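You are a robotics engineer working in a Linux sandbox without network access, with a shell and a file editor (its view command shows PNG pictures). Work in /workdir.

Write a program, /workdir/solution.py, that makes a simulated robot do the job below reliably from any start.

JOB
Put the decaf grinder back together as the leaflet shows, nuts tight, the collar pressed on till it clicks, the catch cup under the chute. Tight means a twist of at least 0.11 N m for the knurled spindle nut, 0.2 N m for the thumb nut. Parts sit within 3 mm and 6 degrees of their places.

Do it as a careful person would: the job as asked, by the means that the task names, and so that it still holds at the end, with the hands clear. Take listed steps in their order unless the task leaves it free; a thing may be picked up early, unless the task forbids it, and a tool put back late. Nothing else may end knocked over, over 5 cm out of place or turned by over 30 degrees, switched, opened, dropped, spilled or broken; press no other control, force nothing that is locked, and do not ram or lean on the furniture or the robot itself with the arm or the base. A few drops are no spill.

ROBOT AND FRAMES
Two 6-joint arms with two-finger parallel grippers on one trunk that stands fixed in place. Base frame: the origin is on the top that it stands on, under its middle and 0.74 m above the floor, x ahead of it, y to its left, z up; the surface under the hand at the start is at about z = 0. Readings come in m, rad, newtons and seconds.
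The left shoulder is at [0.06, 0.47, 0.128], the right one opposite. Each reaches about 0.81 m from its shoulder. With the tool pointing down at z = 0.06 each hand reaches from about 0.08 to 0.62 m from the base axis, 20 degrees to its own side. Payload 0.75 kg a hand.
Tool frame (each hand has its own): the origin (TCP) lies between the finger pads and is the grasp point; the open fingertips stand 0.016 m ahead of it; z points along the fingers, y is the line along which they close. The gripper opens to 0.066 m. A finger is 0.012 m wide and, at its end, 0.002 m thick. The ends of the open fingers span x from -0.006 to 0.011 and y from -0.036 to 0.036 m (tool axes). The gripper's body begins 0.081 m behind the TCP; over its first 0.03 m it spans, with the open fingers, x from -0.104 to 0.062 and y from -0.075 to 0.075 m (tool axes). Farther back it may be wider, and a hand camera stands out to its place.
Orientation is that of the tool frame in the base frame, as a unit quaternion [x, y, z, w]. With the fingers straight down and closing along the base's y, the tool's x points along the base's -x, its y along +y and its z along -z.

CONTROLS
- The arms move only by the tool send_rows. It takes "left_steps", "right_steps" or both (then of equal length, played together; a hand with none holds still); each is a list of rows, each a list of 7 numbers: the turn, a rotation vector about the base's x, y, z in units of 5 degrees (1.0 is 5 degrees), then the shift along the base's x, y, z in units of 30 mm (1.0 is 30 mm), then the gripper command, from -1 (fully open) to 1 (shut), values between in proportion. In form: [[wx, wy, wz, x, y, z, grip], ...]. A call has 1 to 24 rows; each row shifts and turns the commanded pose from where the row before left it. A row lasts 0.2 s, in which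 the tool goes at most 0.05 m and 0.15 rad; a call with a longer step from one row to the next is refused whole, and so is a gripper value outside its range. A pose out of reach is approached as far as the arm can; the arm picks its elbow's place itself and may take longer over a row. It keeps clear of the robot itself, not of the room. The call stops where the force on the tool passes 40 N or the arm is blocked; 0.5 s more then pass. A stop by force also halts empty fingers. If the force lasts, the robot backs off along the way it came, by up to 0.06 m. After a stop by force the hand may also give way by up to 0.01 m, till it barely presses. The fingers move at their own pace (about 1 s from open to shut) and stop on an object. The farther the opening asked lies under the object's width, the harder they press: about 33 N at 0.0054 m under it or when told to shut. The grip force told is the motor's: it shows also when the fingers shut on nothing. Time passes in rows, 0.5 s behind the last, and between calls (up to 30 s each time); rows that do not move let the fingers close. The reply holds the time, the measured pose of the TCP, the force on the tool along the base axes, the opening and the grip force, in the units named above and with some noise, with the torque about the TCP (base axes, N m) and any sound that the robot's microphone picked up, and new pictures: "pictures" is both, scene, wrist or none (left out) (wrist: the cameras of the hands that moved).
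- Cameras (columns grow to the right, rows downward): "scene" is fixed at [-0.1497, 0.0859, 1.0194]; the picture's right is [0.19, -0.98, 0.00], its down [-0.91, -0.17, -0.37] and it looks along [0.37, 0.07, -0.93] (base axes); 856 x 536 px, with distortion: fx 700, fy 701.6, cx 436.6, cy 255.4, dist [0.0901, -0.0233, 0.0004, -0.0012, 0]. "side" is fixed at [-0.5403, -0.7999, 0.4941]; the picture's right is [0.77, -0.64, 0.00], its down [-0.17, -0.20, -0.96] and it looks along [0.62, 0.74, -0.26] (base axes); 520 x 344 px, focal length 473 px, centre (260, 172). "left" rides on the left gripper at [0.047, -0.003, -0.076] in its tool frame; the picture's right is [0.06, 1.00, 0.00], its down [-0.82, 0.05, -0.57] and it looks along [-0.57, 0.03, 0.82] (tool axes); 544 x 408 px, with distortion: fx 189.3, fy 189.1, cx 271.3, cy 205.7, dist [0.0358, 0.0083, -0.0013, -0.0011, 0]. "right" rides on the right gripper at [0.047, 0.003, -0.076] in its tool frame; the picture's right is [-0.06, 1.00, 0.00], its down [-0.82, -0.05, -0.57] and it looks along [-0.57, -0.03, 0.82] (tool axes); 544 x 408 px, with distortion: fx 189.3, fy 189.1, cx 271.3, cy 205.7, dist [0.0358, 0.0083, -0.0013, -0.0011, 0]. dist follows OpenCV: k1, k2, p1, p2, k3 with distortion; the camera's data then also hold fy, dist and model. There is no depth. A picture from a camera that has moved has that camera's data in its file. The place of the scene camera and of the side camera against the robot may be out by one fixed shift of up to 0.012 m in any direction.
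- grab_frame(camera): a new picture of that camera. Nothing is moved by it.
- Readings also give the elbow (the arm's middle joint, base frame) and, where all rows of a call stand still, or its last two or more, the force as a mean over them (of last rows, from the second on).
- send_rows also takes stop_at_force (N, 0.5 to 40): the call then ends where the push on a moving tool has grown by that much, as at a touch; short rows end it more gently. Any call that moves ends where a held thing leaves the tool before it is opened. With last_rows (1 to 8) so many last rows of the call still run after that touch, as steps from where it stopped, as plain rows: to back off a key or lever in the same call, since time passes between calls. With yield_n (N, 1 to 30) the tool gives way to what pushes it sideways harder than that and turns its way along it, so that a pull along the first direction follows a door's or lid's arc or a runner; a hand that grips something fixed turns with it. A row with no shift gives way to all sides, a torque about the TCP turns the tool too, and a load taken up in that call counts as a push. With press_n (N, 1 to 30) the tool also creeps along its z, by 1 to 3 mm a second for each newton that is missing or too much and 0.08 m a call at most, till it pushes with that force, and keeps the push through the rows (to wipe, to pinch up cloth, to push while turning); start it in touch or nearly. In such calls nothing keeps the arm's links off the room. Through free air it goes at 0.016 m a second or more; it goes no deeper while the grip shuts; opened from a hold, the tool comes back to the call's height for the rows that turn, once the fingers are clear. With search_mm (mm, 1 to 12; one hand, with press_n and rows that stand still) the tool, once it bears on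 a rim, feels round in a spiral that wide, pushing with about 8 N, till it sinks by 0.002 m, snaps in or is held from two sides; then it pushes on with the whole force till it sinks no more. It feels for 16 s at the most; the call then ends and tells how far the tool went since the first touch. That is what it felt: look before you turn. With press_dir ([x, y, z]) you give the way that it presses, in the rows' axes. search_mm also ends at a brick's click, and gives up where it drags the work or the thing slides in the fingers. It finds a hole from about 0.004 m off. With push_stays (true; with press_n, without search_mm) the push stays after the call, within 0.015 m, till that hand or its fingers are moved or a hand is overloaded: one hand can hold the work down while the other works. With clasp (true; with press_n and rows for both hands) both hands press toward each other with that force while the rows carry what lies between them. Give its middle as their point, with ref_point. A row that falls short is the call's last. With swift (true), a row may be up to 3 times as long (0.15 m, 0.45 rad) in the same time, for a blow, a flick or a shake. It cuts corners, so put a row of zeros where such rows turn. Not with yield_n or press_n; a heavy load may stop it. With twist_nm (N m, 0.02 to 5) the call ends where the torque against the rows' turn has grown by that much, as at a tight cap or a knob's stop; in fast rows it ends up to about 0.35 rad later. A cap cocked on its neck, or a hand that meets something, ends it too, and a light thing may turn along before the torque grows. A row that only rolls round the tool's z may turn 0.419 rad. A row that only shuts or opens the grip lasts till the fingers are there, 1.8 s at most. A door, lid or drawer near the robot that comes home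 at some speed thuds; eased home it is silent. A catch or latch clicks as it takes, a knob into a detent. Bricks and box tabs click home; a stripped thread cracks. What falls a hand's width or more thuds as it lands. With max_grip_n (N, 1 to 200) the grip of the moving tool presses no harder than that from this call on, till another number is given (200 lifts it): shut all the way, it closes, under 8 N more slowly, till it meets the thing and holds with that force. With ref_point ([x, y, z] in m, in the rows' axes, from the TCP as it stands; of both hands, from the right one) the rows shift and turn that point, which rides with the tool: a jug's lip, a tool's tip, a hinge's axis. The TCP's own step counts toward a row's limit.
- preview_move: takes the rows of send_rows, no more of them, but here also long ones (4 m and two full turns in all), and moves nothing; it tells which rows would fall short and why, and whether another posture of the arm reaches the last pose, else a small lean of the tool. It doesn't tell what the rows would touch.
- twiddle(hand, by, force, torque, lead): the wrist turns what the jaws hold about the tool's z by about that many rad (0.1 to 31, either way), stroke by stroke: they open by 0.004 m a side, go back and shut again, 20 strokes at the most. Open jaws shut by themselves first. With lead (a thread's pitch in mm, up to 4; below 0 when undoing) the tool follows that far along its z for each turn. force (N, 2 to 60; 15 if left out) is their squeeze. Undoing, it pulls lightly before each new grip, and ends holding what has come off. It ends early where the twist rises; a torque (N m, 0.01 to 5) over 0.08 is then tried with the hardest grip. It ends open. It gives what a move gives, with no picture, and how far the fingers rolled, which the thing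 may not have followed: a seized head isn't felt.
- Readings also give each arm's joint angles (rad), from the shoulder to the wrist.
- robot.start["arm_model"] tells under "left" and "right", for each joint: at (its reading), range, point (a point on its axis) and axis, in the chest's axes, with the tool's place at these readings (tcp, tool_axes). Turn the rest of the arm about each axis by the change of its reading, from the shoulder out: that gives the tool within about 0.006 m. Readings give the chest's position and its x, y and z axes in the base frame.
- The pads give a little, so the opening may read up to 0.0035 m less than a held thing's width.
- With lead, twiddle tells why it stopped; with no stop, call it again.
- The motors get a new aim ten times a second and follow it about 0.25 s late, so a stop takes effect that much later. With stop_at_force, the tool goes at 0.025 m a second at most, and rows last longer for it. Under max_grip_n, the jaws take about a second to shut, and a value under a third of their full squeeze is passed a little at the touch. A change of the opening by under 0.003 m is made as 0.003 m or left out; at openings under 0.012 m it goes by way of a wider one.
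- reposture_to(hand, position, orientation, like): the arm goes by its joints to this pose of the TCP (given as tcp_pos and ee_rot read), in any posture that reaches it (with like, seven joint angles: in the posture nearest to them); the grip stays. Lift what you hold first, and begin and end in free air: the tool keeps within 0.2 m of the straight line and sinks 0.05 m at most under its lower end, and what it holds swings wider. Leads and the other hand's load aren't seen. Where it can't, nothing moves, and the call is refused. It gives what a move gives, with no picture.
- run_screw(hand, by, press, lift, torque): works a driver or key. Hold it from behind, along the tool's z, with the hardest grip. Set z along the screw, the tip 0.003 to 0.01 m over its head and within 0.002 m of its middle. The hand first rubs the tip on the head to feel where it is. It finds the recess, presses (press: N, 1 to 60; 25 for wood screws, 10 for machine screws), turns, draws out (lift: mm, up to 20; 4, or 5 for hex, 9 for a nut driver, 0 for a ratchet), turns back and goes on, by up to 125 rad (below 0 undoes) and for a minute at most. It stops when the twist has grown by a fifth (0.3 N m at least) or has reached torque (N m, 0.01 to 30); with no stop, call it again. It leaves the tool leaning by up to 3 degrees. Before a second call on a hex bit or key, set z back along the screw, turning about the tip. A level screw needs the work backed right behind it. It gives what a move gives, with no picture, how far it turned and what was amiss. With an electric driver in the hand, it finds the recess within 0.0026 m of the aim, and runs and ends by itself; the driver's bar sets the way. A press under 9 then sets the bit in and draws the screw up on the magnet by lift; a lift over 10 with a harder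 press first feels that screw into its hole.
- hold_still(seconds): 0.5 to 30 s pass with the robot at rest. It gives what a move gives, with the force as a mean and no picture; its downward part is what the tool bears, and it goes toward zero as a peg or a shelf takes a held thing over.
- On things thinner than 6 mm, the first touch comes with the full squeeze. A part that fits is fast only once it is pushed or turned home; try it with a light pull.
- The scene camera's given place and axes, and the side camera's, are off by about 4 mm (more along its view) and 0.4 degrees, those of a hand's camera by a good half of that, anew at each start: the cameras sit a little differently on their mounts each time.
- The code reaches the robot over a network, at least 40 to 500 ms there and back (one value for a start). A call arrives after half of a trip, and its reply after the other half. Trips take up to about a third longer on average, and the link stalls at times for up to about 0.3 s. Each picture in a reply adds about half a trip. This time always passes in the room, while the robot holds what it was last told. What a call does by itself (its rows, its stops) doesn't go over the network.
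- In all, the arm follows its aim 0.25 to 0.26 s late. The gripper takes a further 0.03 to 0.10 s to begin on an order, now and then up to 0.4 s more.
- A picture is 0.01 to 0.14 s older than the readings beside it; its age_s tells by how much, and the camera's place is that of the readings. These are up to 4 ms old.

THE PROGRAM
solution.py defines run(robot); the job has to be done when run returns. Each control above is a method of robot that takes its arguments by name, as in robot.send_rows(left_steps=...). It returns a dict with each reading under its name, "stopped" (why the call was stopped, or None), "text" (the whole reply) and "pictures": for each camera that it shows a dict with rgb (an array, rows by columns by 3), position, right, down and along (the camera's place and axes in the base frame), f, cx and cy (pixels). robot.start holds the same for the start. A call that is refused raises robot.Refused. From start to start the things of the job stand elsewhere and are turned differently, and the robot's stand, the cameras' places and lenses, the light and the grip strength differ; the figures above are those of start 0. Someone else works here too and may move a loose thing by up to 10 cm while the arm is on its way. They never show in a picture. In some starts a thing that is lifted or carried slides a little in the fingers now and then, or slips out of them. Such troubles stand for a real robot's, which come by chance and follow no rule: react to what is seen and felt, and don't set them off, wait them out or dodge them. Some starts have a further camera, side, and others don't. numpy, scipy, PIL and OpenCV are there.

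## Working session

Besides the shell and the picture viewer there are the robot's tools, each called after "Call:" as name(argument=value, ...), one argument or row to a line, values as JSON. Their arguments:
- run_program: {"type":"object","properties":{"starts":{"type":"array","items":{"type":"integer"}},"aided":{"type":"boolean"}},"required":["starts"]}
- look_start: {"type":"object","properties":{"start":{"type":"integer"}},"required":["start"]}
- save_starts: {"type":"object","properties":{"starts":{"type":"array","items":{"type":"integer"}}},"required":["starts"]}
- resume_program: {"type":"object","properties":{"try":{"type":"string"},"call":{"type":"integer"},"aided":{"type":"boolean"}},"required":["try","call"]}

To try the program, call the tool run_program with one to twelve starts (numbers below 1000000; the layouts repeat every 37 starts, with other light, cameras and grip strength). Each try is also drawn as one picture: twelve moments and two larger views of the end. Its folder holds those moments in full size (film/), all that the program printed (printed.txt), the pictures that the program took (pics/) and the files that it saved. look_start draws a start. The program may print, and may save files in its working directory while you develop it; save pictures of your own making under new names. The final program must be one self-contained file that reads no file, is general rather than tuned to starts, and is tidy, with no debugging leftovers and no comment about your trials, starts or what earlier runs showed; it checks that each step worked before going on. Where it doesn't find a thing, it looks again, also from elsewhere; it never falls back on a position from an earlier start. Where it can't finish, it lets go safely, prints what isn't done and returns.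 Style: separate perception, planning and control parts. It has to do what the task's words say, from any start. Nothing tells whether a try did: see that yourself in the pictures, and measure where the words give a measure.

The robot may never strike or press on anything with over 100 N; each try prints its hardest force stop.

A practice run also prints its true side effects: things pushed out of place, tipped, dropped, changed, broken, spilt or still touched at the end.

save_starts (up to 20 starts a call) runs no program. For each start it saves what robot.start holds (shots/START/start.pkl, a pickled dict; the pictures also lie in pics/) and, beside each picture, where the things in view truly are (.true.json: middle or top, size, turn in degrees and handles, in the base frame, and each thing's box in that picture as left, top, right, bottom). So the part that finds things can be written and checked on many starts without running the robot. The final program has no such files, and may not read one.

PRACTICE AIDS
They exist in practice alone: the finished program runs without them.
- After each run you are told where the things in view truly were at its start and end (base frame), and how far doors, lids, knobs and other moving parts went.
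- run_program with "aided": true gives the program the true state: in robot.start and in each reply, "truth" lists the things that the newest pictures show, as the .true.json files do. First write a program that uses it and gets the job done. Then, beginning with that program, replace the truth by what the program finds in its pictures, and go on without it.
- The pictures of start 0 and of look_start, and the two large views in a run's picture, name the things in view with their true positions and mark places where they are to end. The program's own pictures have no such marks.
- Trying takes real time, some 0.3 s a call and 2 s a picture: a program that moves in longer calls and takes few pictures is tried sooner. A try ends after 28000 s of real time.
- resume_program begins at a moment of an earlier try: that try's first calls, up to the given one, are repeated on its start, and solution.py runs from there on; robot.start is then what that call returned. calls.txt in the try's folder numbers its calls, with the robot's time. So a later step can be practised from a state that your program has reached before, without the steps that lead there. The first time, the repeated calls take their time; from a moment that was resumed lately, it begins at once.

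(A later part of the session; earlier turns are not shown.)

View /workdir/dev/v/a.png

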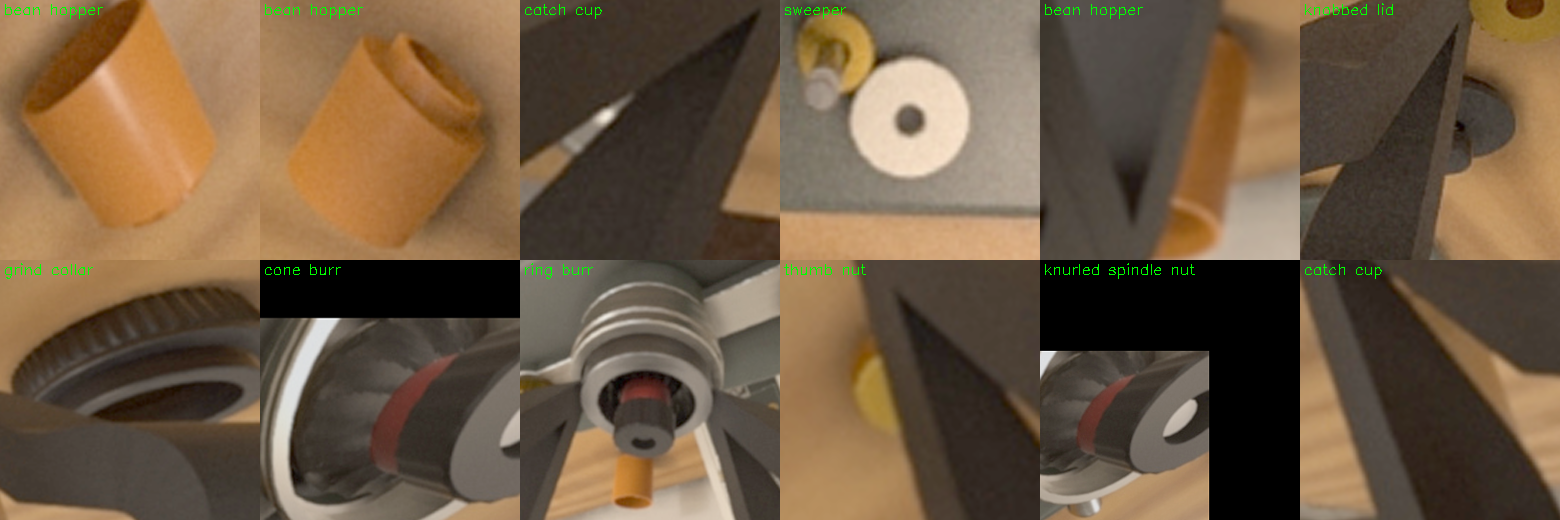

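```bash
cd /workdir; wc -l src/*; cat src/a_geometry.py src/b_robot.py src/c_grinder.py
```

```text
   135 src/a_geometry.py
   110 src/b_robot.py
   268 src/c_grinder.py
   176 src/d_fit.py
   132 src/e_survey.py
   127 src/f_overhead.py
   133 src/g_bench.py
   353 src/k_plan.py
   331 src/m_arm.py
   415 src/p_job.py
    11 src/z_run.py
  2191 total
"""Put the decaf grinder back together as its leaflet shows.

The file has six parts: geometry, the models of robot and grinder, perception, planning, control, and the job.
Lengths are in metres and poses are 4 x 4 matrices. A twist is a turn (rotation vector) followed by a shift.
"""
from copy import copy
from dataclasses import dataclass, replace
from itertools import cycle, islice, product

import cv2
import numpy as np
from scipy.linalg import block_diag
from scipy.optimize import linear_sum_assignment
from scipy.spatial import ConvexHull
from scipy.spatial.transform import Rotation

MM = 0.001
DOWN = np.array([0.0, 0.0, -1.0])


class Stuck(Exception):
    """The job cannot go on."""


class Mishap(Exception):
    """A try at a step has failed, and the step has to begin again."""


class Slipped(Mishap):
    """A part has left the fingers."""


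# ======================================================================================================================
# Geometry
# ======================================================================================================================

def pose(turn=(0, 0, 0), shift=(0, 0, 0)):
    matrix = np.eye(4)
    matrix[:3, :3] = cv2.Rodrigues(np.array(turn, float))[0]
    matrix[:3, 3] = shift
    return matrix


def upright(x=0.0, y=0.0, z=0.0, yaw=0.0):
    return pose((0, 0, yaw), (x, y, z))


def twisted(twist):
    return pose(twist[:3], twist[3:])


def inverse(matrix):
    result = np.eye(4)
    result[:3, :3] = matrix[:3, :3].T
    result[:3, 3] = -matrix[:3, :3].T @ matrix[:3, 3]
    return result


def carry(matrix, points):
    return np.asarray(points, float) @ matrix[:3, :3].T + matrix[:3, 3]


def turn_of(rotation):
    return Rotation.from_matrix(rotation[:3, :3]).as_rotvec()


def twist_between(first, second):
    """The twist, in the axes of the first pose, that leads to the second."""
    step = inverse(first) @ second
    return np.r_[turn_of(step), step[:3, 3]]


def adjoint(matrix):
    """Maps small twists in the axes of a pose to twists in the axes of its parent."""
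    result = np.zeros((6, 6))
    result[:3, :3] = result[3:, 3:] = matrix[:3, :3]
    result[3:, :3] = np.cross(matrix[:3, 3], matrix[:3, :3].T).T
    return result


def lifted(matrix, height):
    return upright(z=height) @ matrix


def heading(vector):
    return np.arctan2(vector[1], vector[0])


def wrapped(angle, period=2 * np.pi):
    return (angle + period / 2) % period - period / 2


def gap(first, second):
    """Distance between two places, seen from above."""
    return np.hypot(first[0] - second[0], first[1] - second[1])


def circle(radius, z=0.0, count=12, centre=(0.0, 0.0)):
    angles = np.arange(count) * 2 * np.pi / count
    return np.c_[centre[0] + radius * np.cos(angles), centre[1] + radius * np.sin(angles), np.full(count, z)]


def corners(low, high):
    return np.array(list(product(*zip(low, high))), float)


class Solid:
    """A convex body, given by its corners."""

    def __init__(self, points, margin=0.0):
        self.points = np.asarray(points, float)
        planes = np.unique(ConvexHull(self.points).equations.round(7), axis=0)
        self.normals, self.offsets = planes[:, :3], planes[:, 3] - margin

    def moved(self, place):
        solid = copy(self)
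        solid.points, solid.normals = carry(place, self.points), self.normals @ place[:3, :3].T
        solid.offsets = self.offsets - solid.normals @ place[:3, 3]
        return solid

    def gap(self, point):
        return (self.normals @ point + self.offsets).max()

    def hides(self, eye, points):
        """Which of the points the eye cannot see past this body."""
        start = self.normals @ eye + self.offsets
        slope = (points - eye) @ self.normals.T
        crossing = -start / np.where(np.abs(slope) < 1e-12, 1e-12, slope)
        enters = np.where(slope < 0, crossing, 0).max(axis=1)
        leaves = np.where(slope >= 0, crossing, 1).min(axis=1)
        return enters < np.minimum(leaves, 1) - 1e-3


def cylinder(radius, height, margin=0.0):
    return Solid(np.r_[circle(1.02 * radius), circle(1.02 * radius, height)], margin)


# ======================================================================================================================
# Model of the robot
# ======================================================================================================================

SIDES = ("left", "right")
MIRROR = {"left": -1.0, "right": 1.0}
SHOULDER = {"left": np.array([0.06, 0.47, 0.128]), "right": np.array([0.06, -0.47, 0.128])}
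UPPER_ARM, FOREARM, HAND = np.array([0.05955, 0.0, 0.3]), 0.3, 0.1997
JOINTS_LOW = np.array([-2.9, -1.6, 0.5, -2.6, 0.25, -2.95])
JOINTS_HIGH = np.array([2.9, 1.16, 2.85, 2.6, 2.14, 2.95])
FULL_OPENING = 0.066
FINGERTIP = 16.3 * MM
FINGER = np.array([[8.68, 0.15, 16.35], [-1.75, 0.13, 16.34], [19.82, 24.1, -38.91], [-25.17, 6.2, -53.72],
                   [-1.7, 2.0, 16.3], [8.7, 2.0, 16.3], [-27.0, 28.0, -54.0], [21.0, 42.0, -60.0],
                   [-28.0, 42.0, -78.0], [21.0, 42.0, -78.0], [-28.0, 8.0, -78.0], [10.0, 12.0, -78.0]]) * MM
FINGER_SOLID = Solid(FINGER, margin=1.2 * MM)


def camera_mount(side):
    """Where a hand's camera is meant to sit in the tool frame."""
    roll = np.radians(90 + 3.46 * MIRROR[side])
    return pose((0, 0, roll), (47.0 * MM, 2.82 * MM * MIRROR[side], -76.0 * MM)) @ pose((np.radians(-35.13), 0, 0))


def finger_poses(opening):
    """The frames of both fingers in the tool frame; the second is mirrored."""
    return [np.diag([1.0, sign, 1.0, 1.0]) @ upright(y=opening / 2) for sign in (1, -1)]


def links(side, joints):
    """The frame of each joint of an arm, and last the tool's."""
    mirror = MIRROR[side]
    steps = [((0, 0, mirror * joints[0]), SHOULDER[side]), ((0, joints[1], 0), (0, 0, 0)),
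             ((0, joints[2], 0), UPPER_ARM), ((0, 0, mirror * joints[3]), (0, 0, FOREARM)),
             ((0, joints[4], 0), (0, 0, 0)), ((0, 0, mirror * joints[5]), (0, 0, 0)), ((0, 0, 0), (0, 0, HAND))]
    frames = [np.eye(4)]
    for turn, shift in steps:
        frames.append(frames[-1] @ pose(turn, shift))
    return frames[1:]


def forward(side, joints):
    return links(side, joints)[-1]


def joint_twists(side, joints):
    """The tool's pose, and the twist in its own axes that each joint gives it."""
    *frames, tool = links(side, joints)
    axes = np.array([frame[:3, 1] if k in (1, 2, 4) else MIRROR[side] * frame[:3, 2] for k, frame in enumerate(frames)])
    shifts = np.cross(axes, [tool[:3, 3] - frame[:3, 3] for frame in frames])
    return tool, np.vstack([(axes @ tool[:3, :3]).T, (shifts @ tool[:3, :3]).T])


def backward(side, tool):
    """The joint angles, elbow up, that give a tool pose; the arm is stretched where it is too short."""
    wrist = tool[:3, 3] - HAND * tool[:3, 2] - SHOULDER[side]
    upper, kink = np.linalg.norm(UPPER_ARM), np.arctan2(UPPER_ARM[0], UPPER_ARM[2])
    bend = np.arccos(np.clip((wrist @ wrist - upper ** 2 - FOREARM ** 2) / (2 * upper * FOREARM), -1, 1))
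    lean = np.arctan2(np.hypot(*wrist[:2]), wrist[2]) - np.arctan2(FOREARM * np.sin(bend), upper + FOREARM * np.cos(bend))
    hand = (pose((0, 0, heading(wrist))) @ pose((0, lean + bend, 0)))[:3, :3].T @ tool[:3, :3]
    mirror = MIRROR[side]
    return np.array([mirror * heading(wrist), lean - kink, bend + kink, mirror * np.arctan2(hand[1, 2], hand[0, 2]),
                     np.arccos(np.clip(hand[2, 2], -1, 1)), mirror * np.arctan2(hand[2, 1], -hand[2, 0])])


def joint_room(joints):
    """How far the nearest joint is from the end of its useful range."""
    return min((joints - JOINTS_LOW).min(), (JOINTS_HIGH - joints).min())


def pointing_down(place, yaw=0.0, tilt=0.0):
    """A tool pose. The camera looks along the heading yaw; tilt swings the fingers forward that way."""
    return pose((0, 0, yaw), place) @ pose((0, np.pi - tilt, 0))


def box_points(low, high, spacing=0.018):
    """Points on the faces of a box."""
    points = np.array(list(product(*[np.linspace(a, b, 2 + int((b - a) / spacing)) for a, b in zip(low, high)])))
    return points[((points == low) | (points == high)).any(axis=1)]


def finger_points():
    heights = np.array([11, 3, -6, -17, -30, -45, -60, -76])
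    back, front, outside = (np.interp(-heights, (-16.3, 39, 60), sizes)
                            for sizes in ((-1.8, -22, -28), (8.7, 20, 21), (2, 24, 42)))
    return np.array([[a + share * (b - a), y, z] for a, b, outer, z in zip(back, front, outside, heights)
                     for share in (0, 0.5, 1) for y in (0, outer)]) * MM


HAND_BOXES = np.array([[[-38, -75, -150], [38, 75, -80]], [[30, -22, -110], [63, 22, -66]],
                       [[-105, -26, -150], [-38, 26, -92]]]) * MM
HAND_POINTS, FINGER_POINTS = np.concatenate([box_points(*box) for box in HAND_BOXES]), finger_points()
PLINTHS = [solid.moved(upright(*SHOULDER[side][:2])) for side in SIDES
           for solid in (cylinder(0.108, 0.02), cylinder(0.062, 0.17))]
TRUNK = cylinder(0.055, 1.0)
# The robot refuses moves that come this near to its own plinths.
KEEP_OUT = [solid.moved(upright(*SHOULDER[side][:2])) for side in SIDES
            for solid in (Solid(np.r_[circle(0.122, 0.0, 24), circle(0.116, 0.079, 24)]), cylinder(0.062, 0.17))]


def arm_balls(side, joints, tool, opening):
    """Centres and radii of balls that cover an arm, with the room that each of its parts needs."""
    frames = links(side, joints)
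    shoulder, elbow, wrist = (frames[k][:3, 3] for k in (1, 2, 4))
    bones = np.r_[np.linspace(shoulder, elbow, 6)[4:], np.linspace(elbow, wrist, 9), np.linspace(wrist, tool[:3, 3], 9)[1:3]]
    fingers = np.concatenate([carry(tool @ frame, FINGER_POINTS) for frame in finger_poses(opening)])
    return (np.r_[bones, carry(tool, HAND_POINTS), fingers],
            np.repeat([0.05, 0.007, 0.0025], [len(bones), len(HAND_POINTS), len(fingers)]))


# ======================================================================================================================
# Model of the grinder
# ======================================================================================================================

def rim(radius, z, centre=(0.0, 0.0)):
    """Points and tangents of a level circle; a negative radius gives the edge of a hole."""
    points = circle(abs(radius), z, int(np.clip(abs(radius) / (0.35 * MM), 16, 56)), centre)
    tangents = np.cross([0, 0, 1], points - [*centre, z]) / radius
    return points, tangents


def line(start, end, count):
    start, end = np.array(start, float), np.array(end, float)
    points = start + ((np.arange(count) + 0.5) / count)[:, None] * (end - start)
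    return points, np.tile((end - start) / np.linalg.norm(end - start), (count, 1))


def strip(start, end, width, count):
    """Both long edges of a level strip."""
    start, end = np.array(start, float), np.array(end, float)
    across = np.cross(end - start, [0, 0, 1]) * width / 2 / np.linalg.norm(end - start)
    return joined([line(start + across, end + across, count), line(end - across, start - across, count)])


def joined(edges):
    return tuple(np.concatenate(column) for column in zip(*edges))


def chosen(edges, keep):
    return edges[0][keep], edges[1][keep]


def box_outline(low, high, rounding, eye, axes):
    """Those edges of a rounded box, along the given axes, that stand against the background for this eye."""
    low, high = np.array(low) + rounding, np.array(high) - rounding
    edges = [(np.zeros((0, 3)), np.zeros((0, 3)))]
    for axis, first, second in product(axes, (-1, 1), (-1, 1)):
        across, signs = [(axis + 1) % 3, (axis + 2) % 3], np.array([first, second])
        start = low.copy()
        start[across] = np.where(signs > 0, high[across], low[across])
        toward = (eye - start)[across] * signs
        options = wrapped(heading(toward) + np.array([-1, 1]) * np.arccos(min(1, rounding / np.hypot(*toward))))
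        angle = options[np.abs(options - np.pi / 4).argmin()]
        if 0.1 < angle < np.pi / 2 - 0.1:
            outward = np.zeros(3)
            outward[across] = signs * [np.cos(angle), np.sin(angle)]
            ends = [start + rounding * outward, start + rounding * outward + np.eye(3)[axis] * (high - low)[axis]]
            order = 1 if np.cross(ends[1] - ends[0], eye - start) @ outward > 0 else -1
            edges.append(line(*ends[::order], max(4, int((high - low)[axis] / (8 * MM)))))
    return joined(edges)


class Motor:
    """The motor in its own frame: the origin lies under the middle of the plate, and the chute points along -y."""
    plate = np.array([[-94.8, -90.6, 0.0], [94.8, 90.6, 13.4]]) * MM
    body = np.array([[-87.4, -18.5, 0.0], [87.4, 85.6, 100.0]]) * MM
    plate_rounding, body_rounding = 6.6 * MM, 8.9 * MM
    spindle = np.array([0.0, 31.0, 154.1]) * MM
    stud = np.array([66.0, 31.0, 119.3]) * MM
    spindle_tip, stud_tip = 3.2 * MM, 3.1 * MM
    rail_end = np.array([29.4, -73.0, 19.0]) * MM
    rail_width = 3.65 * MM
    cup_stop = -24.0 * MM
    tint = (-0.35, -0.36, -0.41)
    chute = np.array([[-8.0, -50.0, 77.0], [8.0, -18.0, 100.0]]) * MM
    blocks = [Solid(corners(*body), 2 * MM), Solid(corners(*chute), 2 * MM)]

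    def __init__(self):
        self.bare_posts = [self.spindle, self.stud, self.stud * [-1, 1, 1]]
        self.fitted, self.covers = [], {}
        self.solids = [Solid(corners(*box)) for box in (self.plate, self.body, self.chute)]
        self.solids += [cylinder(4 * MM, post[2] + MM).moved(upright(*post[:2])) for post in self.bare_posts]
        self.solids.append(Solid(corners(self.rail_end * [-1.07, 1, 0], self.rail_end * [1.07, 0, 1])))

    def cover(self, step, height):
        """Notes that a step's part stands on the motor, with its foot at a height."""
        self.bare_posts = [post for post in self.bare_posts
                           if gap(post, step.place) > 0.01 or post[2] > height + step.kind.height + 0.01]
        self.covers[step] = [solid.moved(step.at(height)) for solid in step.kind.solids]

    def edges(self, eye):
        """The motor's own edges and those of the parts that sit firmly on it, as far as no part hides them."""
        edges = {None: self._own_edges(eye)}
        for step in self.fitted:
            if step.kind in FIRM_KINDS:
                foot = step.at(step.seat)[:3, 3]
                points, tangents = step.kind.edges(eye - foot)
                edges[step] = points + foot, tangents
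        for owner, (step, solids) in product(list(edges), self.covers.items()):
            for solid in solids if step is not owner else []:
                edges[owner] = chosen(edges[owner], ~solid.hides(eye, edges[owner][0]))
        return joined(edges.values())

    def _own_edges(self, eye):
        rails = [strip(end, [end[0], self.cup_stop - 3 * MM, end[2]], self.rail_width, 8)
                 for end in (self.rail_end, self.rail_end * [-1, 1, 1])]
        low = joined([box_outline(*self.plate, self.plate_rounding, eye, (0, 1)), *rails])
        edges = [chosen(low, ~np.any([block.hides(eye, low[0]) for block in self.blocks], axis=0))]
        body = box_outline(*self.body, self.body_rounding, eye, (0, 1, 2))
        behind = body[0] + (body[0] - eye) * ((body[0][:, 2] - self.plate[1, 2]) / (eye[2] - body[0][:, 2]))[:, None]
        edges.append(chosen(body, (np.abs(behind[:, :2]) > self.plate[1, :2] + 4 * MM).any(axis=1)))
        for post in self.bare_posts:
            tip = rim(self.stud_tip if post[0] else self.spindle_tip, post[2], post[:2])
            edges.append(chosen(tip, (tip[0] - post) @ (eye - post) < 0.06 * self.stud_tip * np.linalg.norm(eye - post)))
        return joined(edges)


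class Leaflet:
    """The leaflet stands like a tent. The origin lies under the middle of its face's foot, and y points behind it."""
    width, height, lean, depth = 0.42, 0.265, 0.152, 0.193
    tint = (0.45, -0.27, -0.37)
    solid = Solid([[x, *corner] for x, corner in product((-width / 2, width / 2), ((0, 0), (lean, height), (depth, 0)))])


class Fingers:
    """The edges of both fingers that the hand's own camera sees against the room."""

    def __init__(self, opening):
        tip, heel, front, back = FINGER[:4]
        one = joined([line(tip + 0.03 * (front - tip), tip + 0.7 * (front - tip), 16),
                      line(heel + 0.15 * (tip - heel), heel + 0.85 * (tip - heel), 6),
                      line(heel + 0.8 * (back - heel), heel + 0.03 * (back - heel), 16)])
        self.outline = joined([(carry(frame, one[0]), one[1] @ frame[:3, :3] * frame[1, 1])
                               for frame in finger_poses(opening)])

    def edges(self, _eye):
        return self.outline


class Kind:
    """A kind of loose part, standing upright on its own origin. Lengths are given in millimetres.

    rims: the radius and height of each edge that shows from above, the top's outer edge first.
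    grip: its width where it is held, and the height of the fingertips then.
    tint: the colour of its top, as Overhead measures it.
    """
    period = None

    def __init__(self, name, radius, height, rims, grip, tint):
        self.name, self.radius, self.height = name, radius * MM, height * MM
        self.rims = np.array(rims) * MM
        self.width, self.tip = np.array(grip) * MM
        self.tint = tint
        self.outline = joined([rim(*each) for each in self.rims] + self.details())
        self.crown = cylinder(self.rims[0, 0], self.rims[0, 1], margin=0.5 * MM)
        self.solids = [cylinder(self.radius, self.height)]

    @property
    def corners(self):
        return np.concatenate([solid.points for solid in self.solids])

    def details(self):
        return []

    def edges(self, eye):
        points = self.outline[0]
        return chosen(self.outline, (points[:, 2] > self.rims[0, 1] - MM) | ~self.crown.hides(eye, points))


class Tube(Kind):
    """A short tube with rounded rims, which are sharp only where they stand against the background."""

    def edges(self, eye):
        (outer, top), (hole, _) = self.rims
        head, foot, mouth, outlet = rim(outer, top), rim(outer, 0.0), rim(hole, top), rim(hole, MM)
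        facing = head[0][:, :2] @ eye[:2] / outer - outer
        at_top = outlet[0] + (eye - outlet[0]) * (top - MM) / (eye[2] - MM)
        return joined([chosen(head, facing < 0), chosen(foot, facing > 0), mouth,
                       chosen(outlet, np.hypot(*at_top[:, :2].T) < -hole - 0.8 * MM)])


class Housing(Kind):
    period = np.pi
    ear = np.array([66.0, 12.0, 8.0]) * MM

    def __init__(self, *sizes):
        super().__init__(*sizes)
        reach, radius, height = self.ear
        self.solids.append(Solid(corners((-reach - radius, -radius, 0), (reach + radius, radius, height))))

    def details(self):
        reach, radius, height = self.ear
        edges = []
        for x in (-reach, reach):
            eye = rim(radius, height, (x, 0))
            edges += [rim(-4.25 * MM, height, (x, 0)), chosen(eye, np.abs(eye[0][:, 0]) > reach - 0.7 * radius)]
        return edges


class Sweeper(Kind):
    period = np.pi / 2

    def details(self):
        return [strip(end * [0.6, 0.6, 1], end, 2.5 * MM, 5) for end in circle(16.5 * MM, self.height, 4)]


BEARING = Tube("brass bearing", 10.5, 8, [(10.45, 8), (-4.47, 8)], (21, 1.2), (0, -0.07, 0.41))
SWEEPER = Sweeper("sweeper", 17.4, 9, [(7.68, 9), (-4.42, 9), (17.45, 2.6)], (34.6, 1.0), (0.35, -0.27, -0.38))
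CONE = Kind("cone burr", 17.3, 20, [(8.92, 20), (-4.45, 20)], (34.6, 0.8), (-0.14, -0.24, -0.39))
BUSH = Tube("red bush", 8.8, 9, [(8.48, 9), (-4.44, 9)], (17.4, 1.2), (-0.46, 0.42, -0.3))
SPINDLE_NUT = Tube("knurled spindle nut", 10.6, 12, [(10.0, 12), (-4.28, 12)], (20.6, 2.0), (-0.76, -0.18, -0.32))
HOUSING = Housing("burr housing", 28.6, 34, [(28.38, 34), (-24.85, 34)], (57, 16), (0.04, -0.22, -0.34))
THUMB_NUT = Kind("thumb nut", 12.7, 14, [(12.5, 14), (-4.2, 14)], (25, 2.5), (0.1, -0.05, 0.43))
RING = Kind("ring burr", 24.2, 28, [(23.96, 28), (-18.22, 28)], (48, 20.5), (0, -0.24, -0.41))
COLLAR = Kind("grind collar", 32.7, 30, [(25.72, 30), (-20.3, 30), (32.43, 18.4)], (52, 21), (-0.58, -0.23, -0.41))
HOPPER = Kind("bean hopper", 29, 75, [(29.0, 75), (-26.15, 75)], (58, 52), (-0.13, 0.16, 0.22))
LID = Kind("knobbed lid", 29.2, 28, [(9.55, 27), (29.2, 8.7)], (20, 15), (-0.63, -0.28, -0.47))
CUP = Kind("catch cup", 26, 58, [(25.75, 57.4)], (51, 33), (0, -0.24, -0.37))
KINDS = (BEARING, SWEEPER, CONE, BUSH, SPINDLE_NUT, HOUSING, THUMB_NUT, RING, COLLAR, HOPPER, LID, CUP)
FIRM_KINDS = (SPINDLE_NUT, HOUSING, THUMB_NUT, COLLAR, HOPPER)


class Step:
    """A step of the leaflet: where a part goes in the motor's frame. Lengths are given in millimetres.

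    entry and seat: the heights of the part's foot where it first meets what it goes on, and where it is home.
    """

    def __init__(self, kind, place, entry, seat):
        self.kind, self.place, self.entry, self.seat = kind, np.array(place) * MM, entry * MM, seat * MM

    def at(self, height):
        return upright(*self.place, height)

    def path(self):
        """The part's poses, from where it hovers in free air to where the fingers let go."""
        return [self.at(self.entry + HOVER), self.at(self.entry), self.at(self.seat)]


class OverSpindle(Step):
    """A part that has to pass over the spindle before it meets its seat."""

    def path(self):
        return [self.at(max(self.entry, SPINDLE_TOP + 4 * MM) + HOVER), self.at(self.entry), self.at(self.seat)]


class Screwing(Step):
    """A nut. Its thread begins at the height start, and it has to end with the given twist."""
    PITCH, LIFT = 1.25 * MM, 1.5 * MM

    def __init__(self, kind, place, entry, start, seat, twist):
        super().__init__(kind, place, entry, seat)
        self.start, self.twist = start * MM, twist


class Clicking(OverSpindle):
    """A part that is pressed home."""


class Sliding(Step):
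    """A part that slides in along the motor's y."""
    RUN = 0.027

    def path(self):
        outside = upright(y=-self.RUN) @ self.at(self.entry)
        return [lifted(outside, Motor.body[1, 2]), lifted(outside, Motor.body[1, 2] / 2), outside, self.at(self.entry)]


HOVER = 0.025
SPINDLE, SPINDLE_TOP = (0, 31), 155 * MM
STEPS = (Step(BEARING, SPINDLE, 155, 100), Step(SWEEPER, SPINDLE, 155, 108), Step(CONE, SPINDLE, 155, 117),
         Step(BUSH, SPINDLE, 155, 137), Screwing(SPINDLE_NUT, SPINDLE, 155, 154.4, 146.8, 0.11),
         OverSpindle(HOUSING, SPINDLE, 120, 100),
         Screwing(THUMB_NUT, (-66, 31), 120, 115.5, 108, 0.2), Screwing(THUMB_NUT, (66, 31), 120, 115.5, 108, 0.2),
         OverSpindle(RING, SPINDLE, 134, 114), Clicking(COLLAR, SPINDLE, 140, 126),
         OverSpindle(HOPPER, SPINDLE, 156, 145), Step(LID, SPINDLE, 220, 213), Sliding(CUP, (0, -54.5), 15, 12))
```

```bash
cd /workdir; cat src/d_fit.py src/e_survey.py src/f_overhead.py
```

```text
# ======================================================================================================================
# Perception: pictures, and models fitted to their edges
# ======================================================================================================================

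def sample(image, pixels):
    flat = pixels.reshape(len(pixels), -1, 2).astype(np.float32)
    values = cv2.remap(image, flat, None, cv2.INTER_LINEAR, borderMode=cv2.BORDER_REPLICATE)
    return values.reshape(pixels.shape[:-1] + image.shape[2:])


def grain_of(image):
    """The direction of the edge at each pixel, as a vector at the doubled angle; it is short where the edge is faint."""
    right, down = (cv2.Sobel(image, cv2.CV_32F, k, 1 - k, scale=1 / 8) for k in (1, 0))
    xx, yy, xy = (np.einsum("ijk,ijk->ij", *pair) for pair in ((right, right), (down, down), (right, down)))
    strength = np.sqrt(xx + yy) + 1e-3
    return np.dstack([xx - yy, 2 * xy]) / (strength * (strength + 14))[..., None]


def given_pose(picture):
    axes = np.array([picture["right"], picture["down"], picture["along"]], float).T
    return pose(turn_of(axes), picture["position"])


class View:
    """One picture. Points are given in the camera's frame: right, down and along."""

    def __init__(self, picture, rig, posture):
        self.rig, self.posture = rig, posture
        self.image = cv2.GaussianBlur(np.asarray(picture["rgb"], np.float32), (0, 0), 0.6)
        self.focal = np.array([picture["f"], picture.get("fy", picture["f"])])
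        self.centre = np.array([picture["cx"], picture["cy"]])
        self.distortion = picture.get("dist", (0.0,) * 5)
        self.size = np.array(self.image.shape[1::-1])
        self.screens = []
        self._grain = {}

    @property
    def camera(self):
        return self.rig.camera(self.posture)[0]

    def project(self, points):
        depth = np.maximum(points[..., 2], 1e-3)
        x, y = np.clip(points[..., 0] / depth, -3, 3), np.clip(points[..., 1] / depth, -3, 3)
        k1, k2, p1, p2, k3 = self.distortion
        square = x * x + y * y
        radial = 1 + square * (k1 + square * (k2 + square * k3))
        return self.centre + self.focal * np.stack([x * radial + 2 * p1 * x * y + p2 * (square + 2 * x * x),
                                                    y * radial + p1 * (square + 2 * y * y) + 2 * p2 * x * y], axis=-1)

    def frames(self, pixels, border=4):
        return ((pixels > border) & (pixels < self.size - 1 - border)).all(axis=-1)

    def shows(self, points):
        """Which points lie in the picture and behind none of its screens (solids, with their poses)."""
        shown = self.frames(self.project(points)) & (points[:, 2] > 0.02)
        for solid, place in self.screens:
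            local = inverse(place)
            shown &= ~solid.hides(local[:3, 3], carry(local, points))
        return shown

    def grain(self, blur):
        if not self._grain:
            self._grain[0] = grain_of(self.image)
        if blur not in self._grain:
            self._grain[blur] = cv2.GaussianBlur(self._grain[0], (0, 0), blur)
        return self._grain[blur]

    def nearest_edges(self, pixels, normals, reach):
        """The offset along each normal to the strongest edge near by, and a weight for it."""
        steps = np.arange(-reach - 1, reach + 1.01, 0.25)
        lines = pixels[:, None] + steps[None, :, None] * normals[:, None]
        along = normals[:, None, ::-1] * [-0.7, 0.7]
        profile = sum(sample(self.image, lines + k * along) for k in (-1, 0, 1)) / 3
        contrast, steps = np.linalg.norm(profile[:, 6:] - profile[:, :-6], axis=2), steps[3:-3]
        peaks = np.zeros_like(contrast)
        peaks[:, 1:-1] = (contrast[:, 1:-1] >= contrast[:, 2:]) & (contrast[:, 1:-1] > contrast[:, :-2])
        best = (contrast * peaks * np.exp(-0.5 * (steps / reach) ** 2)).argmax(axis=1).clip(1, len(steps) - 2)
        rows = np.arange(len(best))
        before, top, after = (contrast[rows, best + k] for k in (-1, 0, 1))
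        offsets = steps[best] + 0.25 * np.clip(0.5 * (before - after) / np.minimum(before - 2 * top + after, -1e-6), -1, 1)
        return offsets, np.clip((top - 4) / 14, 0, 1) * peaks[rows, best]


class Outline:
    """The visible edge points of a shape at a pose in a view, and how a twist of the shape moves their pixels."""

    def __init__(self, view, shape, place):
        points, tangents = shape.edges(inverse(place)[:3, 3])
        shown = view.shows(carry(place, points))
        self.share = shown.mean()
        self.points, tangents = points[shown], tangents[shown]
        self.pixels = view.project(carry(place, self.points))
        slopes = np.stack([view.project(carry(place, self.points + 1e-5 * axis)) - self.pixels for axis in np.eye(3)], 2) / 1e-5
        along = np.einsum("nij,nj->ni", slopes, tangents)
        self.normals = along[:, ::-1] * [-1, 1] / np.linalg.norm(along, axis=1, keepdims=True)
        self.motion = np.concatenate([np.cross(self.points[:, None], slopes), slopes], axis=2)
        self.outward_motion = np.einsum("ni,nij->nj", self.normals, self.motion)

    def support(self, view, twists, blur):
        """How well the picture's edges run along the outline after each of the twists."""
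        pixels = self.pixels + (twists @ self.motion.reshape(-1, 6).T).reshape(len(twists), -1, 2)
        doubled = np.c_[self.normals[:, 0] ** 2 - self.normals[:, 1] ** 2, 2 * self.normals.prod(axis=1)]
        return sample(view.grain(blur), pixels).reshape(len(twists), -1) @ doubled.ravel() / len(doubled)


@dataclass
class Fit:
    """A shape's pose in the camera's frame, with what the edges alone tell about twists from there."""
    place: np.ndarray
    quality: float = 0.0
    share: float = 0.0
    information: np.ndarray = None
    pull: np.ndarray = None

    def measurement(self, jitter):
        """The twist that the edges tell, and its information once the covariance jitter is allowed for."""
        kept = np.linalg.inv(np.eye(6) + self.information @ jitter)
        information = kept @ self.information
        return np.linalg.solve(information + np.eye(6), kept @ self.pull), information


def rough_fit(view, shape, guess, root):
    """Searches, on ever finer grids, those directions of doubt that move the outline by more than a pixel."""
    place, span = guess, None
    while True:
        outline = Outline(view, shape, place)
        if len(outline.points) < 12:
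            return place
        if span is None:
            _, sizes, ways = np.linalg.svd(outline.outward_motion @ root / np.sqrt(len(outline.points)), full_matrices=False)
            span, ways = 3.2 * sizes, ways @ root.T / np.maximum(sizes, 1e-6)[:, None]
        step = 0.7
        while np.prod(2 * np.floor(span / step) + 1) > 6000:
            step *= 1.1
        grid = np.array(list(product(*[np.arange(-count, count + 1) * step for count in np.floor(span / step)])))
        place = place @ twisted(grid[outline.support(view, grid @ ways, round(0.8 * step, 1)).argmax()] @ ways)
        if step < 0.9:
            return place
        span = np.minimum(span, 1.8 * step)


def fit_shape(view, shape, guess, doubt):
    """Fits a shape's edges, from a guess of its pose and the covariance of a twist from that guess."""
    place = rough_fit(view, shape, guess, np.linalg.cholesky(doubt))
    prior = np.zeros((7, 7))
    prior[:6, :6], prior[6, 6] = np.linalg.inv(doubt), 0.15 ** -2
    swell = 0.0
    for reach in (3.0, 2.0, 1.5, 1.5):
        outline = Outline(view, shape, place)
        if len(outline.points) < 12:
            return Fit(guess)
        offsets, trust = view.nearest_edges(outline.pixels, outline.normals, reach)
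        slopes = np.c_[outline.outward_motion, np.ones(len(offsets))]
        so_far, step = np.r_[twist_between(guess, place), 0.0], np.r_[np.zeros(6), swell]
        for _ in range(4):
            misses = offsets - slopes @ step
            weights = trust / (1 + (4 * misses / reach) ** 2) / (0.2 * reach) ** 2
            normal = slopes.T @ (slopes * weights[:, None])
            step = np.linalg.solve(normal + prior, slopes.T @ (weights * offsets) - prior @ so_far)
        place, swell = place @ twisted(step[:6]), step[6]
    misses = offsets - slopes @ step
    pull = slopes.T @ (weights * misses) - prior[6] * swell
    shared = normal[:6, 6] / (normal[6, 6] + prior[6, 6])
    return Fit(place, np.mean(trust * (np.abs(misses) < 0.7)), outline.share,
               normal[:6, :6] - np.outer(shared, normal[6, :6]), pull[:6] - shared * pull[6])


def refit(view, shape, fit):
    """Searches more widely round a fit, which may have caught the wrong edges."""
    from_middle = adjoint(upright(z=0.05))
    doubt = from_middle @ np.diag(np.square([0.015] * 3 + [0.002] * 3)) @ from_middle.T
    while (wider := fit_shape(view, shape, fit.place, doubt)).quality > fit.quality + 0.04:
        fit = wider
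    return fit


# ======================================================================================================================
# Perception: where the hands, cameras and things truly are
# ======================================================================================================================

class Unknowns:
    """Some numbers that the survey estimates, with a first guess and its standard deviations."""

    def __init__(self, guess, spread):
        self.guess, self.spread = np.array(guess, float), np.array(spread, float)
        self.value = self.guess.copy()


class ArmRig(Unknowns):
    """How an arm differs from its readings: joint offsets, a twist of its foot, and a twist of its camera."""

    def __init__(self, side):
        super().__init__(np.zeros(18), [0.015, 0.012, 0.015, 0.04, 0.04, 0.04, 0.006, 0.006, 0.001, 0.005, 0.005, 0.005,
                                        0.004, 0.004, 0.004, 0.0025, 0.0025, 0.0025])
        self.side = side

    def _foot(self):
        return pose(shift=SHOULDER[self.side]) @ twisted(self.value[6:12]) @ pose(shift=-SHOULDER[self.side])

    def mount(self):
        return camera_mount(self.side) @ twisted(self.value[12:])

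    def tool(self, joints):
        """The true tool pose at these readings."""
        return self._foot() @ forward(self.side, joints + self.value[:6])

    def joints(self, tool):
        """The readings at which the tool truly has this pose."""
        return backward(self.side, inverse(self._foot()) @ tool) - self.value[:6]

    def camera(self, joints):
        """The true camera pose, and the twist in its own axes that each unknown gives it."""
        tool, twists = joint_twists(self.side, joints + self.value[:6])
        mount = self.mount()
        from_foot = adjoint(inverse(tool @ mount) @ pose(shift=SHOULDER[self.side]))
        return self._foot() @ tool @ mount, np.c_[adjoint(inverse(mount)) @ twists, from_foot, np.eye(6)]


class FixedRig(Unknowns):
    """How a fixed camera differs from its given pose."""

    def __init__(self):
        super().__init__(np.zeros(6), [0.008] * 3 + [0.008] * 3)

    def camera(self, given):
        return given @ twisted(self.value), np.eye(6)


class Spot(Unknowns):
    """Where a thing stands on the table: x, y and yaw."""

    def __init__(self, x, y, yaw=0.0, spread=0.012, yaw_spread=0.06):
        super().__init__([x, y, yaw], [spread, spread, yaw_spread])

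    def pose(self):
        return upright(*self.value[:2], yaw=self.value[2])

    def slopes(self):
        slopes = np.zeros((6, 3))
        slopes[3:5, :2], slopes[2, 2] = self.pose()[:2, :2].T, 1.0
        return slopes


class Survey:
    """Robust least squares over everything that the cameras have measured."""
    JITTER = np.diag(np.square([0.0012] * 3 + [0.0002, 0.0002, 0.0004]))

    def __init__(self):
        self.sightings = []
        self.columns, self.covariance = {}, np.zeros((0, 0))

    def _enrol(self, unknowns):
        if unknowns not in self.columns:
            start = len(self.covariance)
            self.columns[unknowns] = slice(start, start + len(unknowns.value))
            self.covariance = np.pad(self.covariance, (0, len(unknowns.value)))
            self.covariance[start:, start:] = np.diag(unknowns.spread ** 2)

    def _expect(self, rig, posture, spot):
        """The pose of a spot (or, for None, of the tool) in a camera's frame, and its slopes to all unknowns."""
        slopes = np.zeros((6, len(self.covariance)))
        if spot is None:
            place, camera_slopes = inverse(rig.mount()), np.eye(6, 18, 12)
        else:
            camera, camera_slopes = rig.camera(posture)
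            place = inverse(camera) @ spot.pose()
            slopes[:, self.columns[spot]] = spot.slopes()
        slopes[:, self.columns[rig]] = -adjoint(inverse(place)) @ camera_slopes
        return place, slopes

    def _jitter(self, place):
        into_shape = adjoint(inverse(place))
        return into_shape @ self.JITTER @ into_shape.T

    def measure(self, view, shape, spot):
        """Fits a shape where the survey expects it."""
        for unknowns in (view.rig, spot):
            if unknowns is not None:
                self._enrol(unknowns)
        place, slopes = self._expect(view.rig, view.posture, spot)
        return fit_shape(view, shape, place, slopes @ self.covariance @ slopes.T + self._jitter(place))

    def add(self, view, spot, fit):
        seen, information = fit.measurement(self._jitter(fit.place))
        self.sightings.append((view.rig, view.posture, spot, fit.place, information, seen))
        self.solve()

    def solve(self):
        used = {unknowns for sighting in self.sightings for unknowns in (sighting[0], sighting[2])}
        self.columns, self.covariance = {}, np.zeros((0, 0))
        for unknowns in [item for sighting in self.sightings for item in (sighting[0], sighting[2]) if item in used - {None}]:
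            self._enrol(unknowns)
        prior = 1 / np.diag(self.covariance)
        for turn in range(4):
            normal = np.diag(prior)
            pull = prior * np.concatenate([unknowns.guess - unknowns.value for unknowns in self.columns])
            for age, (rig, posture, spot, measured, information, seen) in enumerate(self.sightings[::-1]):
                place, slopes = self._expect(rig, posture, spot)
                miss = seen - twist_between(measured, place)
                weight = 1.0 if age == turn == 0 else 1 / (1 + miss @ information @ miss / 25)
                normal += weight * slopes.T @ information @ slopes
                pull += weight * slopes.T @ information @ miss
            self.covariance = np.linalg.inv(normal)
            step = self.covariance @ pull
            for unknowns, columns in self.columns.items():
                unknowns.value += step[columns]


# ======================================================================================================================
# Perception: the whole bench from above
# ======================================================================================================================

class Overhead:
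    """Many views laid together: level slices through the room, as they would look from straight above.

    A tint is the logarithm of green, of red over green and of green over blue, each less that of the bench's wood.
    """
    CELL, LOW, PATCHES, PATCH = 0.002, np.array([-0.02, -0.5]), (68, 110), 6
    TINT_SPREAD, GLARE = np.array([0.45, 0.12, 0.2]), np.array([0.7, -0.27, -0.35])

    def __init__(self, views, solids):
        self.views, self.solids, self._slices = views, solids, {}
        middles = (np.moveaxis(np.indices(self.PATCHES), 0, -1).reshape(-1, 2) + 0.5) * self.PATCH - 0.5
        self.middles = self.place_of(middles)
        self.woods = []
        for view in views:
            pixels, weights = self._sight(view, 0.0)
            self.woods.append(np.median(sample(view.image, pixels[weights >= 0.05 * weights.max()]), axis=0))

    def place_of(self, cell):
        return self.LOW + self.CELL * np.asarray(cell)

    def _sight(self, view, height):
        """Where a view has the middle of each patch, and a weight that grows with how sharply it is seen."""
        camera, points = view.camera, np.c_[self.middles, np.full(len(self.middles), height)]
        local = carry(inverse(camera), points)
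        shown = view.shows(local)
        for solid in self.solids:
            shown[shown] = ~solid.hides(camera[:3, 3], points[shown])
        sharpness = view.focal[0] * MM * (camera[2, 3] - height) / np.linalg.norm(local, axis=1) / np.maximum(local[:, 2], 0.02)
        shown = cv2.erode(shown.reshape(self.PATCHES).astype(np.uint8), np.ones((3, 3)))
        return view.project(local).reshape(*self.PATCHES, 2), shown * sharpness.reshape(self.PATCHES) ** 3

    def slice(self, height):
        """The tints and the grain of edges at a height, and which cells are seen at all."""
        level = round(height / 0.004)
        if level not in self._slices:
            sums, total = 0.0, 1e-9
            for view, wood in zip(self.views, self.woods):
                pixels, weights = (cv2.resize(each.astype(np.float32), None, fx=self.PATCH, fy=self.PATCH)
                                   for each in self._sight(view, level * 0.004))
                image = sample(view.image, pixels)
                sums = sums + weights[..., None] * np.dstack([(image + 8) / (wood + 8), grain_of(image)])
                total = total + weights
            seen, means = total > 0.002, sums / total[..., None]
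            tints = np.log(np.where(seen[..., None], means[..., :3], 1)) @ np.float32([[0, 1, 0], [1, -1, 1], [0, 0, -1]])
            self._slices[level] = tints, means[..., 3:], seen
        return self._slices[level]

    def _offsets(self, reach):
        count = int(reach / self.CELL) + 3
        return np.mgrid[-count:count + 1, -count:count + 1] * self.CELL

    def _likeness(self, tints, tint):
        return np.exp(-0.5 * np.square((tints - tint) / self.TINT_SPREAD).sum(axis=-1)).astype(np.float32)

    def peaks(self, scores, count):
        """The best few scores that lie apart, each with its place."""
        cells = np.argwhere((scores == cv2.dilate(scores, np.ones((15, 15)))) & (scores > 0.02))
        return sorted(((scores[tuple(cell)], self.place_of(cell)) for cell in cells), key=lambda peak: -peak[0])[:count]

    def standing(self, kind):
        """For each cell, how much it looks like the place of an upright part of this kind."""
        edges = 0.0
        for radius, height in kind.rims:
            x, y = self._offsets(abs(radius))
            square = x * x + y * y + 1e-12
            ring = np.clip(1 - np.abs(np.sqrt(square) - abs(radius)) / self.CELL, 0, 1) / square
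            grain = self.slice(height)[1] / np.float32((ring * square).sum())
            edges += weighed(grain[..., 0], ring * (y * y - x * x)) + weighed(grain[..., 1], ring * 2 * x * y)
        outer, top = kind.rims[0]
        hole = max(0.0, -kind.rims[:2, 0].min())
        distance = np.hypot(*self._offsets(outer))
        face = np.clip(0.5 + (distance - hole) / self.CELL, 0, 1) * np.clip(0.5 + (outer - distance) / self.CELL, 0, 1)
        tints, glaring = weighed(self.slice(top)[0], face / face.sum()), 0.6 * np.array(kind.tint) + 0.4 * self.GLARE
        colour = np.maximum(self._likeness(tints, kind.tint), 0.7 * self._likeness(tints, glaring))
        return edges / len(kind.rims) * (0.2 + 0.8 * colour)

    def housing_yaw(self, place):
        reach, radius, height = HOUSING.ear
        yaws = np.arange(0, np.pi, 0.02)
        along = np.outer([-1, 1], np.linspace(0.6 * reach, reach + 0.7 * radius, 9)).ravel()
        cells = (place + along[None, :, None] * np.c_[np.cos(yaws), np.sin(yaws)][:, None] - self.LOW) / self.CELL
        metal = cv2.GaussianBlur(self._likeness(self.slice(height)[0], HOUSING.tint), (0, 0), 3)
        return yaws[sample(metal, cells[..., ::-1]).sum(axis=1).argmax()]

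    def motor_places(self):
        green = self._likeness(self.slice(Motor.body[1, 2] / 2)[0] * [0.6, 2.5, 1], np.multiply(Motor.tint, [0.6, 2.5, 1]))
        return [place for _, place in self.peaks(cv2.GaussianBlur(green, (0, 0), 0.06 / self.CELL), 2)]

    def leaflet(self):
        """The leaflet's pose, found by the foot of its face, where paper meets wood; None if that does not show."""
        tints, _, seen = self.slice(0.0)
        paper = (self._likeness(tints, Leaflet.tint) - self._likeness(tints, 0.0)) * seen
        x, y = self._offsets(0.75 * Leaflet.width)
        found = []
        for yaw in -np.pi / 2 + np.arange(-0.6, 0.61, 0.03):
            along, behind = np.abs(x * np.cos(yaw) + y * np.sin(yaw)), y * np.cos(yaw) - x * np.sin(yaw)
            band = (np.abs(behind) < 0.012) & (along < 0.7 * Leaflet.width)
            margin = band & (behind > 0) & (along < Leaflet.width / 2)
            pattern = margin / margin.sum() - (band & ~margin) / (band & ~margin).sum()
            found += [(score, upright(*place, yaw=yaw)) for score, place in self.peaks(weighed(paper, pattern), 1)]
        score, place = max(found, key=lambda pair: pair[0], default=(0.0, None))
        self.last = score
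        return place if score > 0.6 else None

    def clutter(self, height=0.13):
        """Solids for the walls beyond the bench's far and left edges, and for all that covers much of its wood."""
        tints, _, seen = self.slice(0.0)
        wood = seen & (self._likeness(tints * [0.5, 1, 1], 0.0) > 0.3)
        far, left = (np.flatnonzero(wood.sum(axis) > 0.15 * seen.sum(axis) + 10).max() for axis in (1, 0))
        x, y = self.place_of((far, left))
        solids = [Solid(corners((x, -1, 0), (x + 1, 1, 1))), Solid(corners((-1, y, 0), (1, y + 1, 1)))]
        covered = cv2.morphologyEx((seen & ~wood)[:far - 8, :left - 8].astype(np.uint8), cv2.MORPH_OPEN, np.ones((9, 9)))
        for contour in cv2.findContours(covered, cv2.RETR_EXTERNAL, cv2.CHAIN_APPROX_SIMPLE)[0]:
            if cv2.contourArea(contour) * self.CELL ** 2 > 0.004:
                outline = self.place_of(cv2.boxPoints(cv2.minAreaRect(contour))[:, ::-1])
                solids.append(Solid([[*corner, z] for corner in outline for z in (0, height)]))
        return solids


def weighed(image, pattern):
    return cv2.filter2D(image, -1, pattern.astype(np.float32), borderType=cv2.BORDER_CONSTANT)
```

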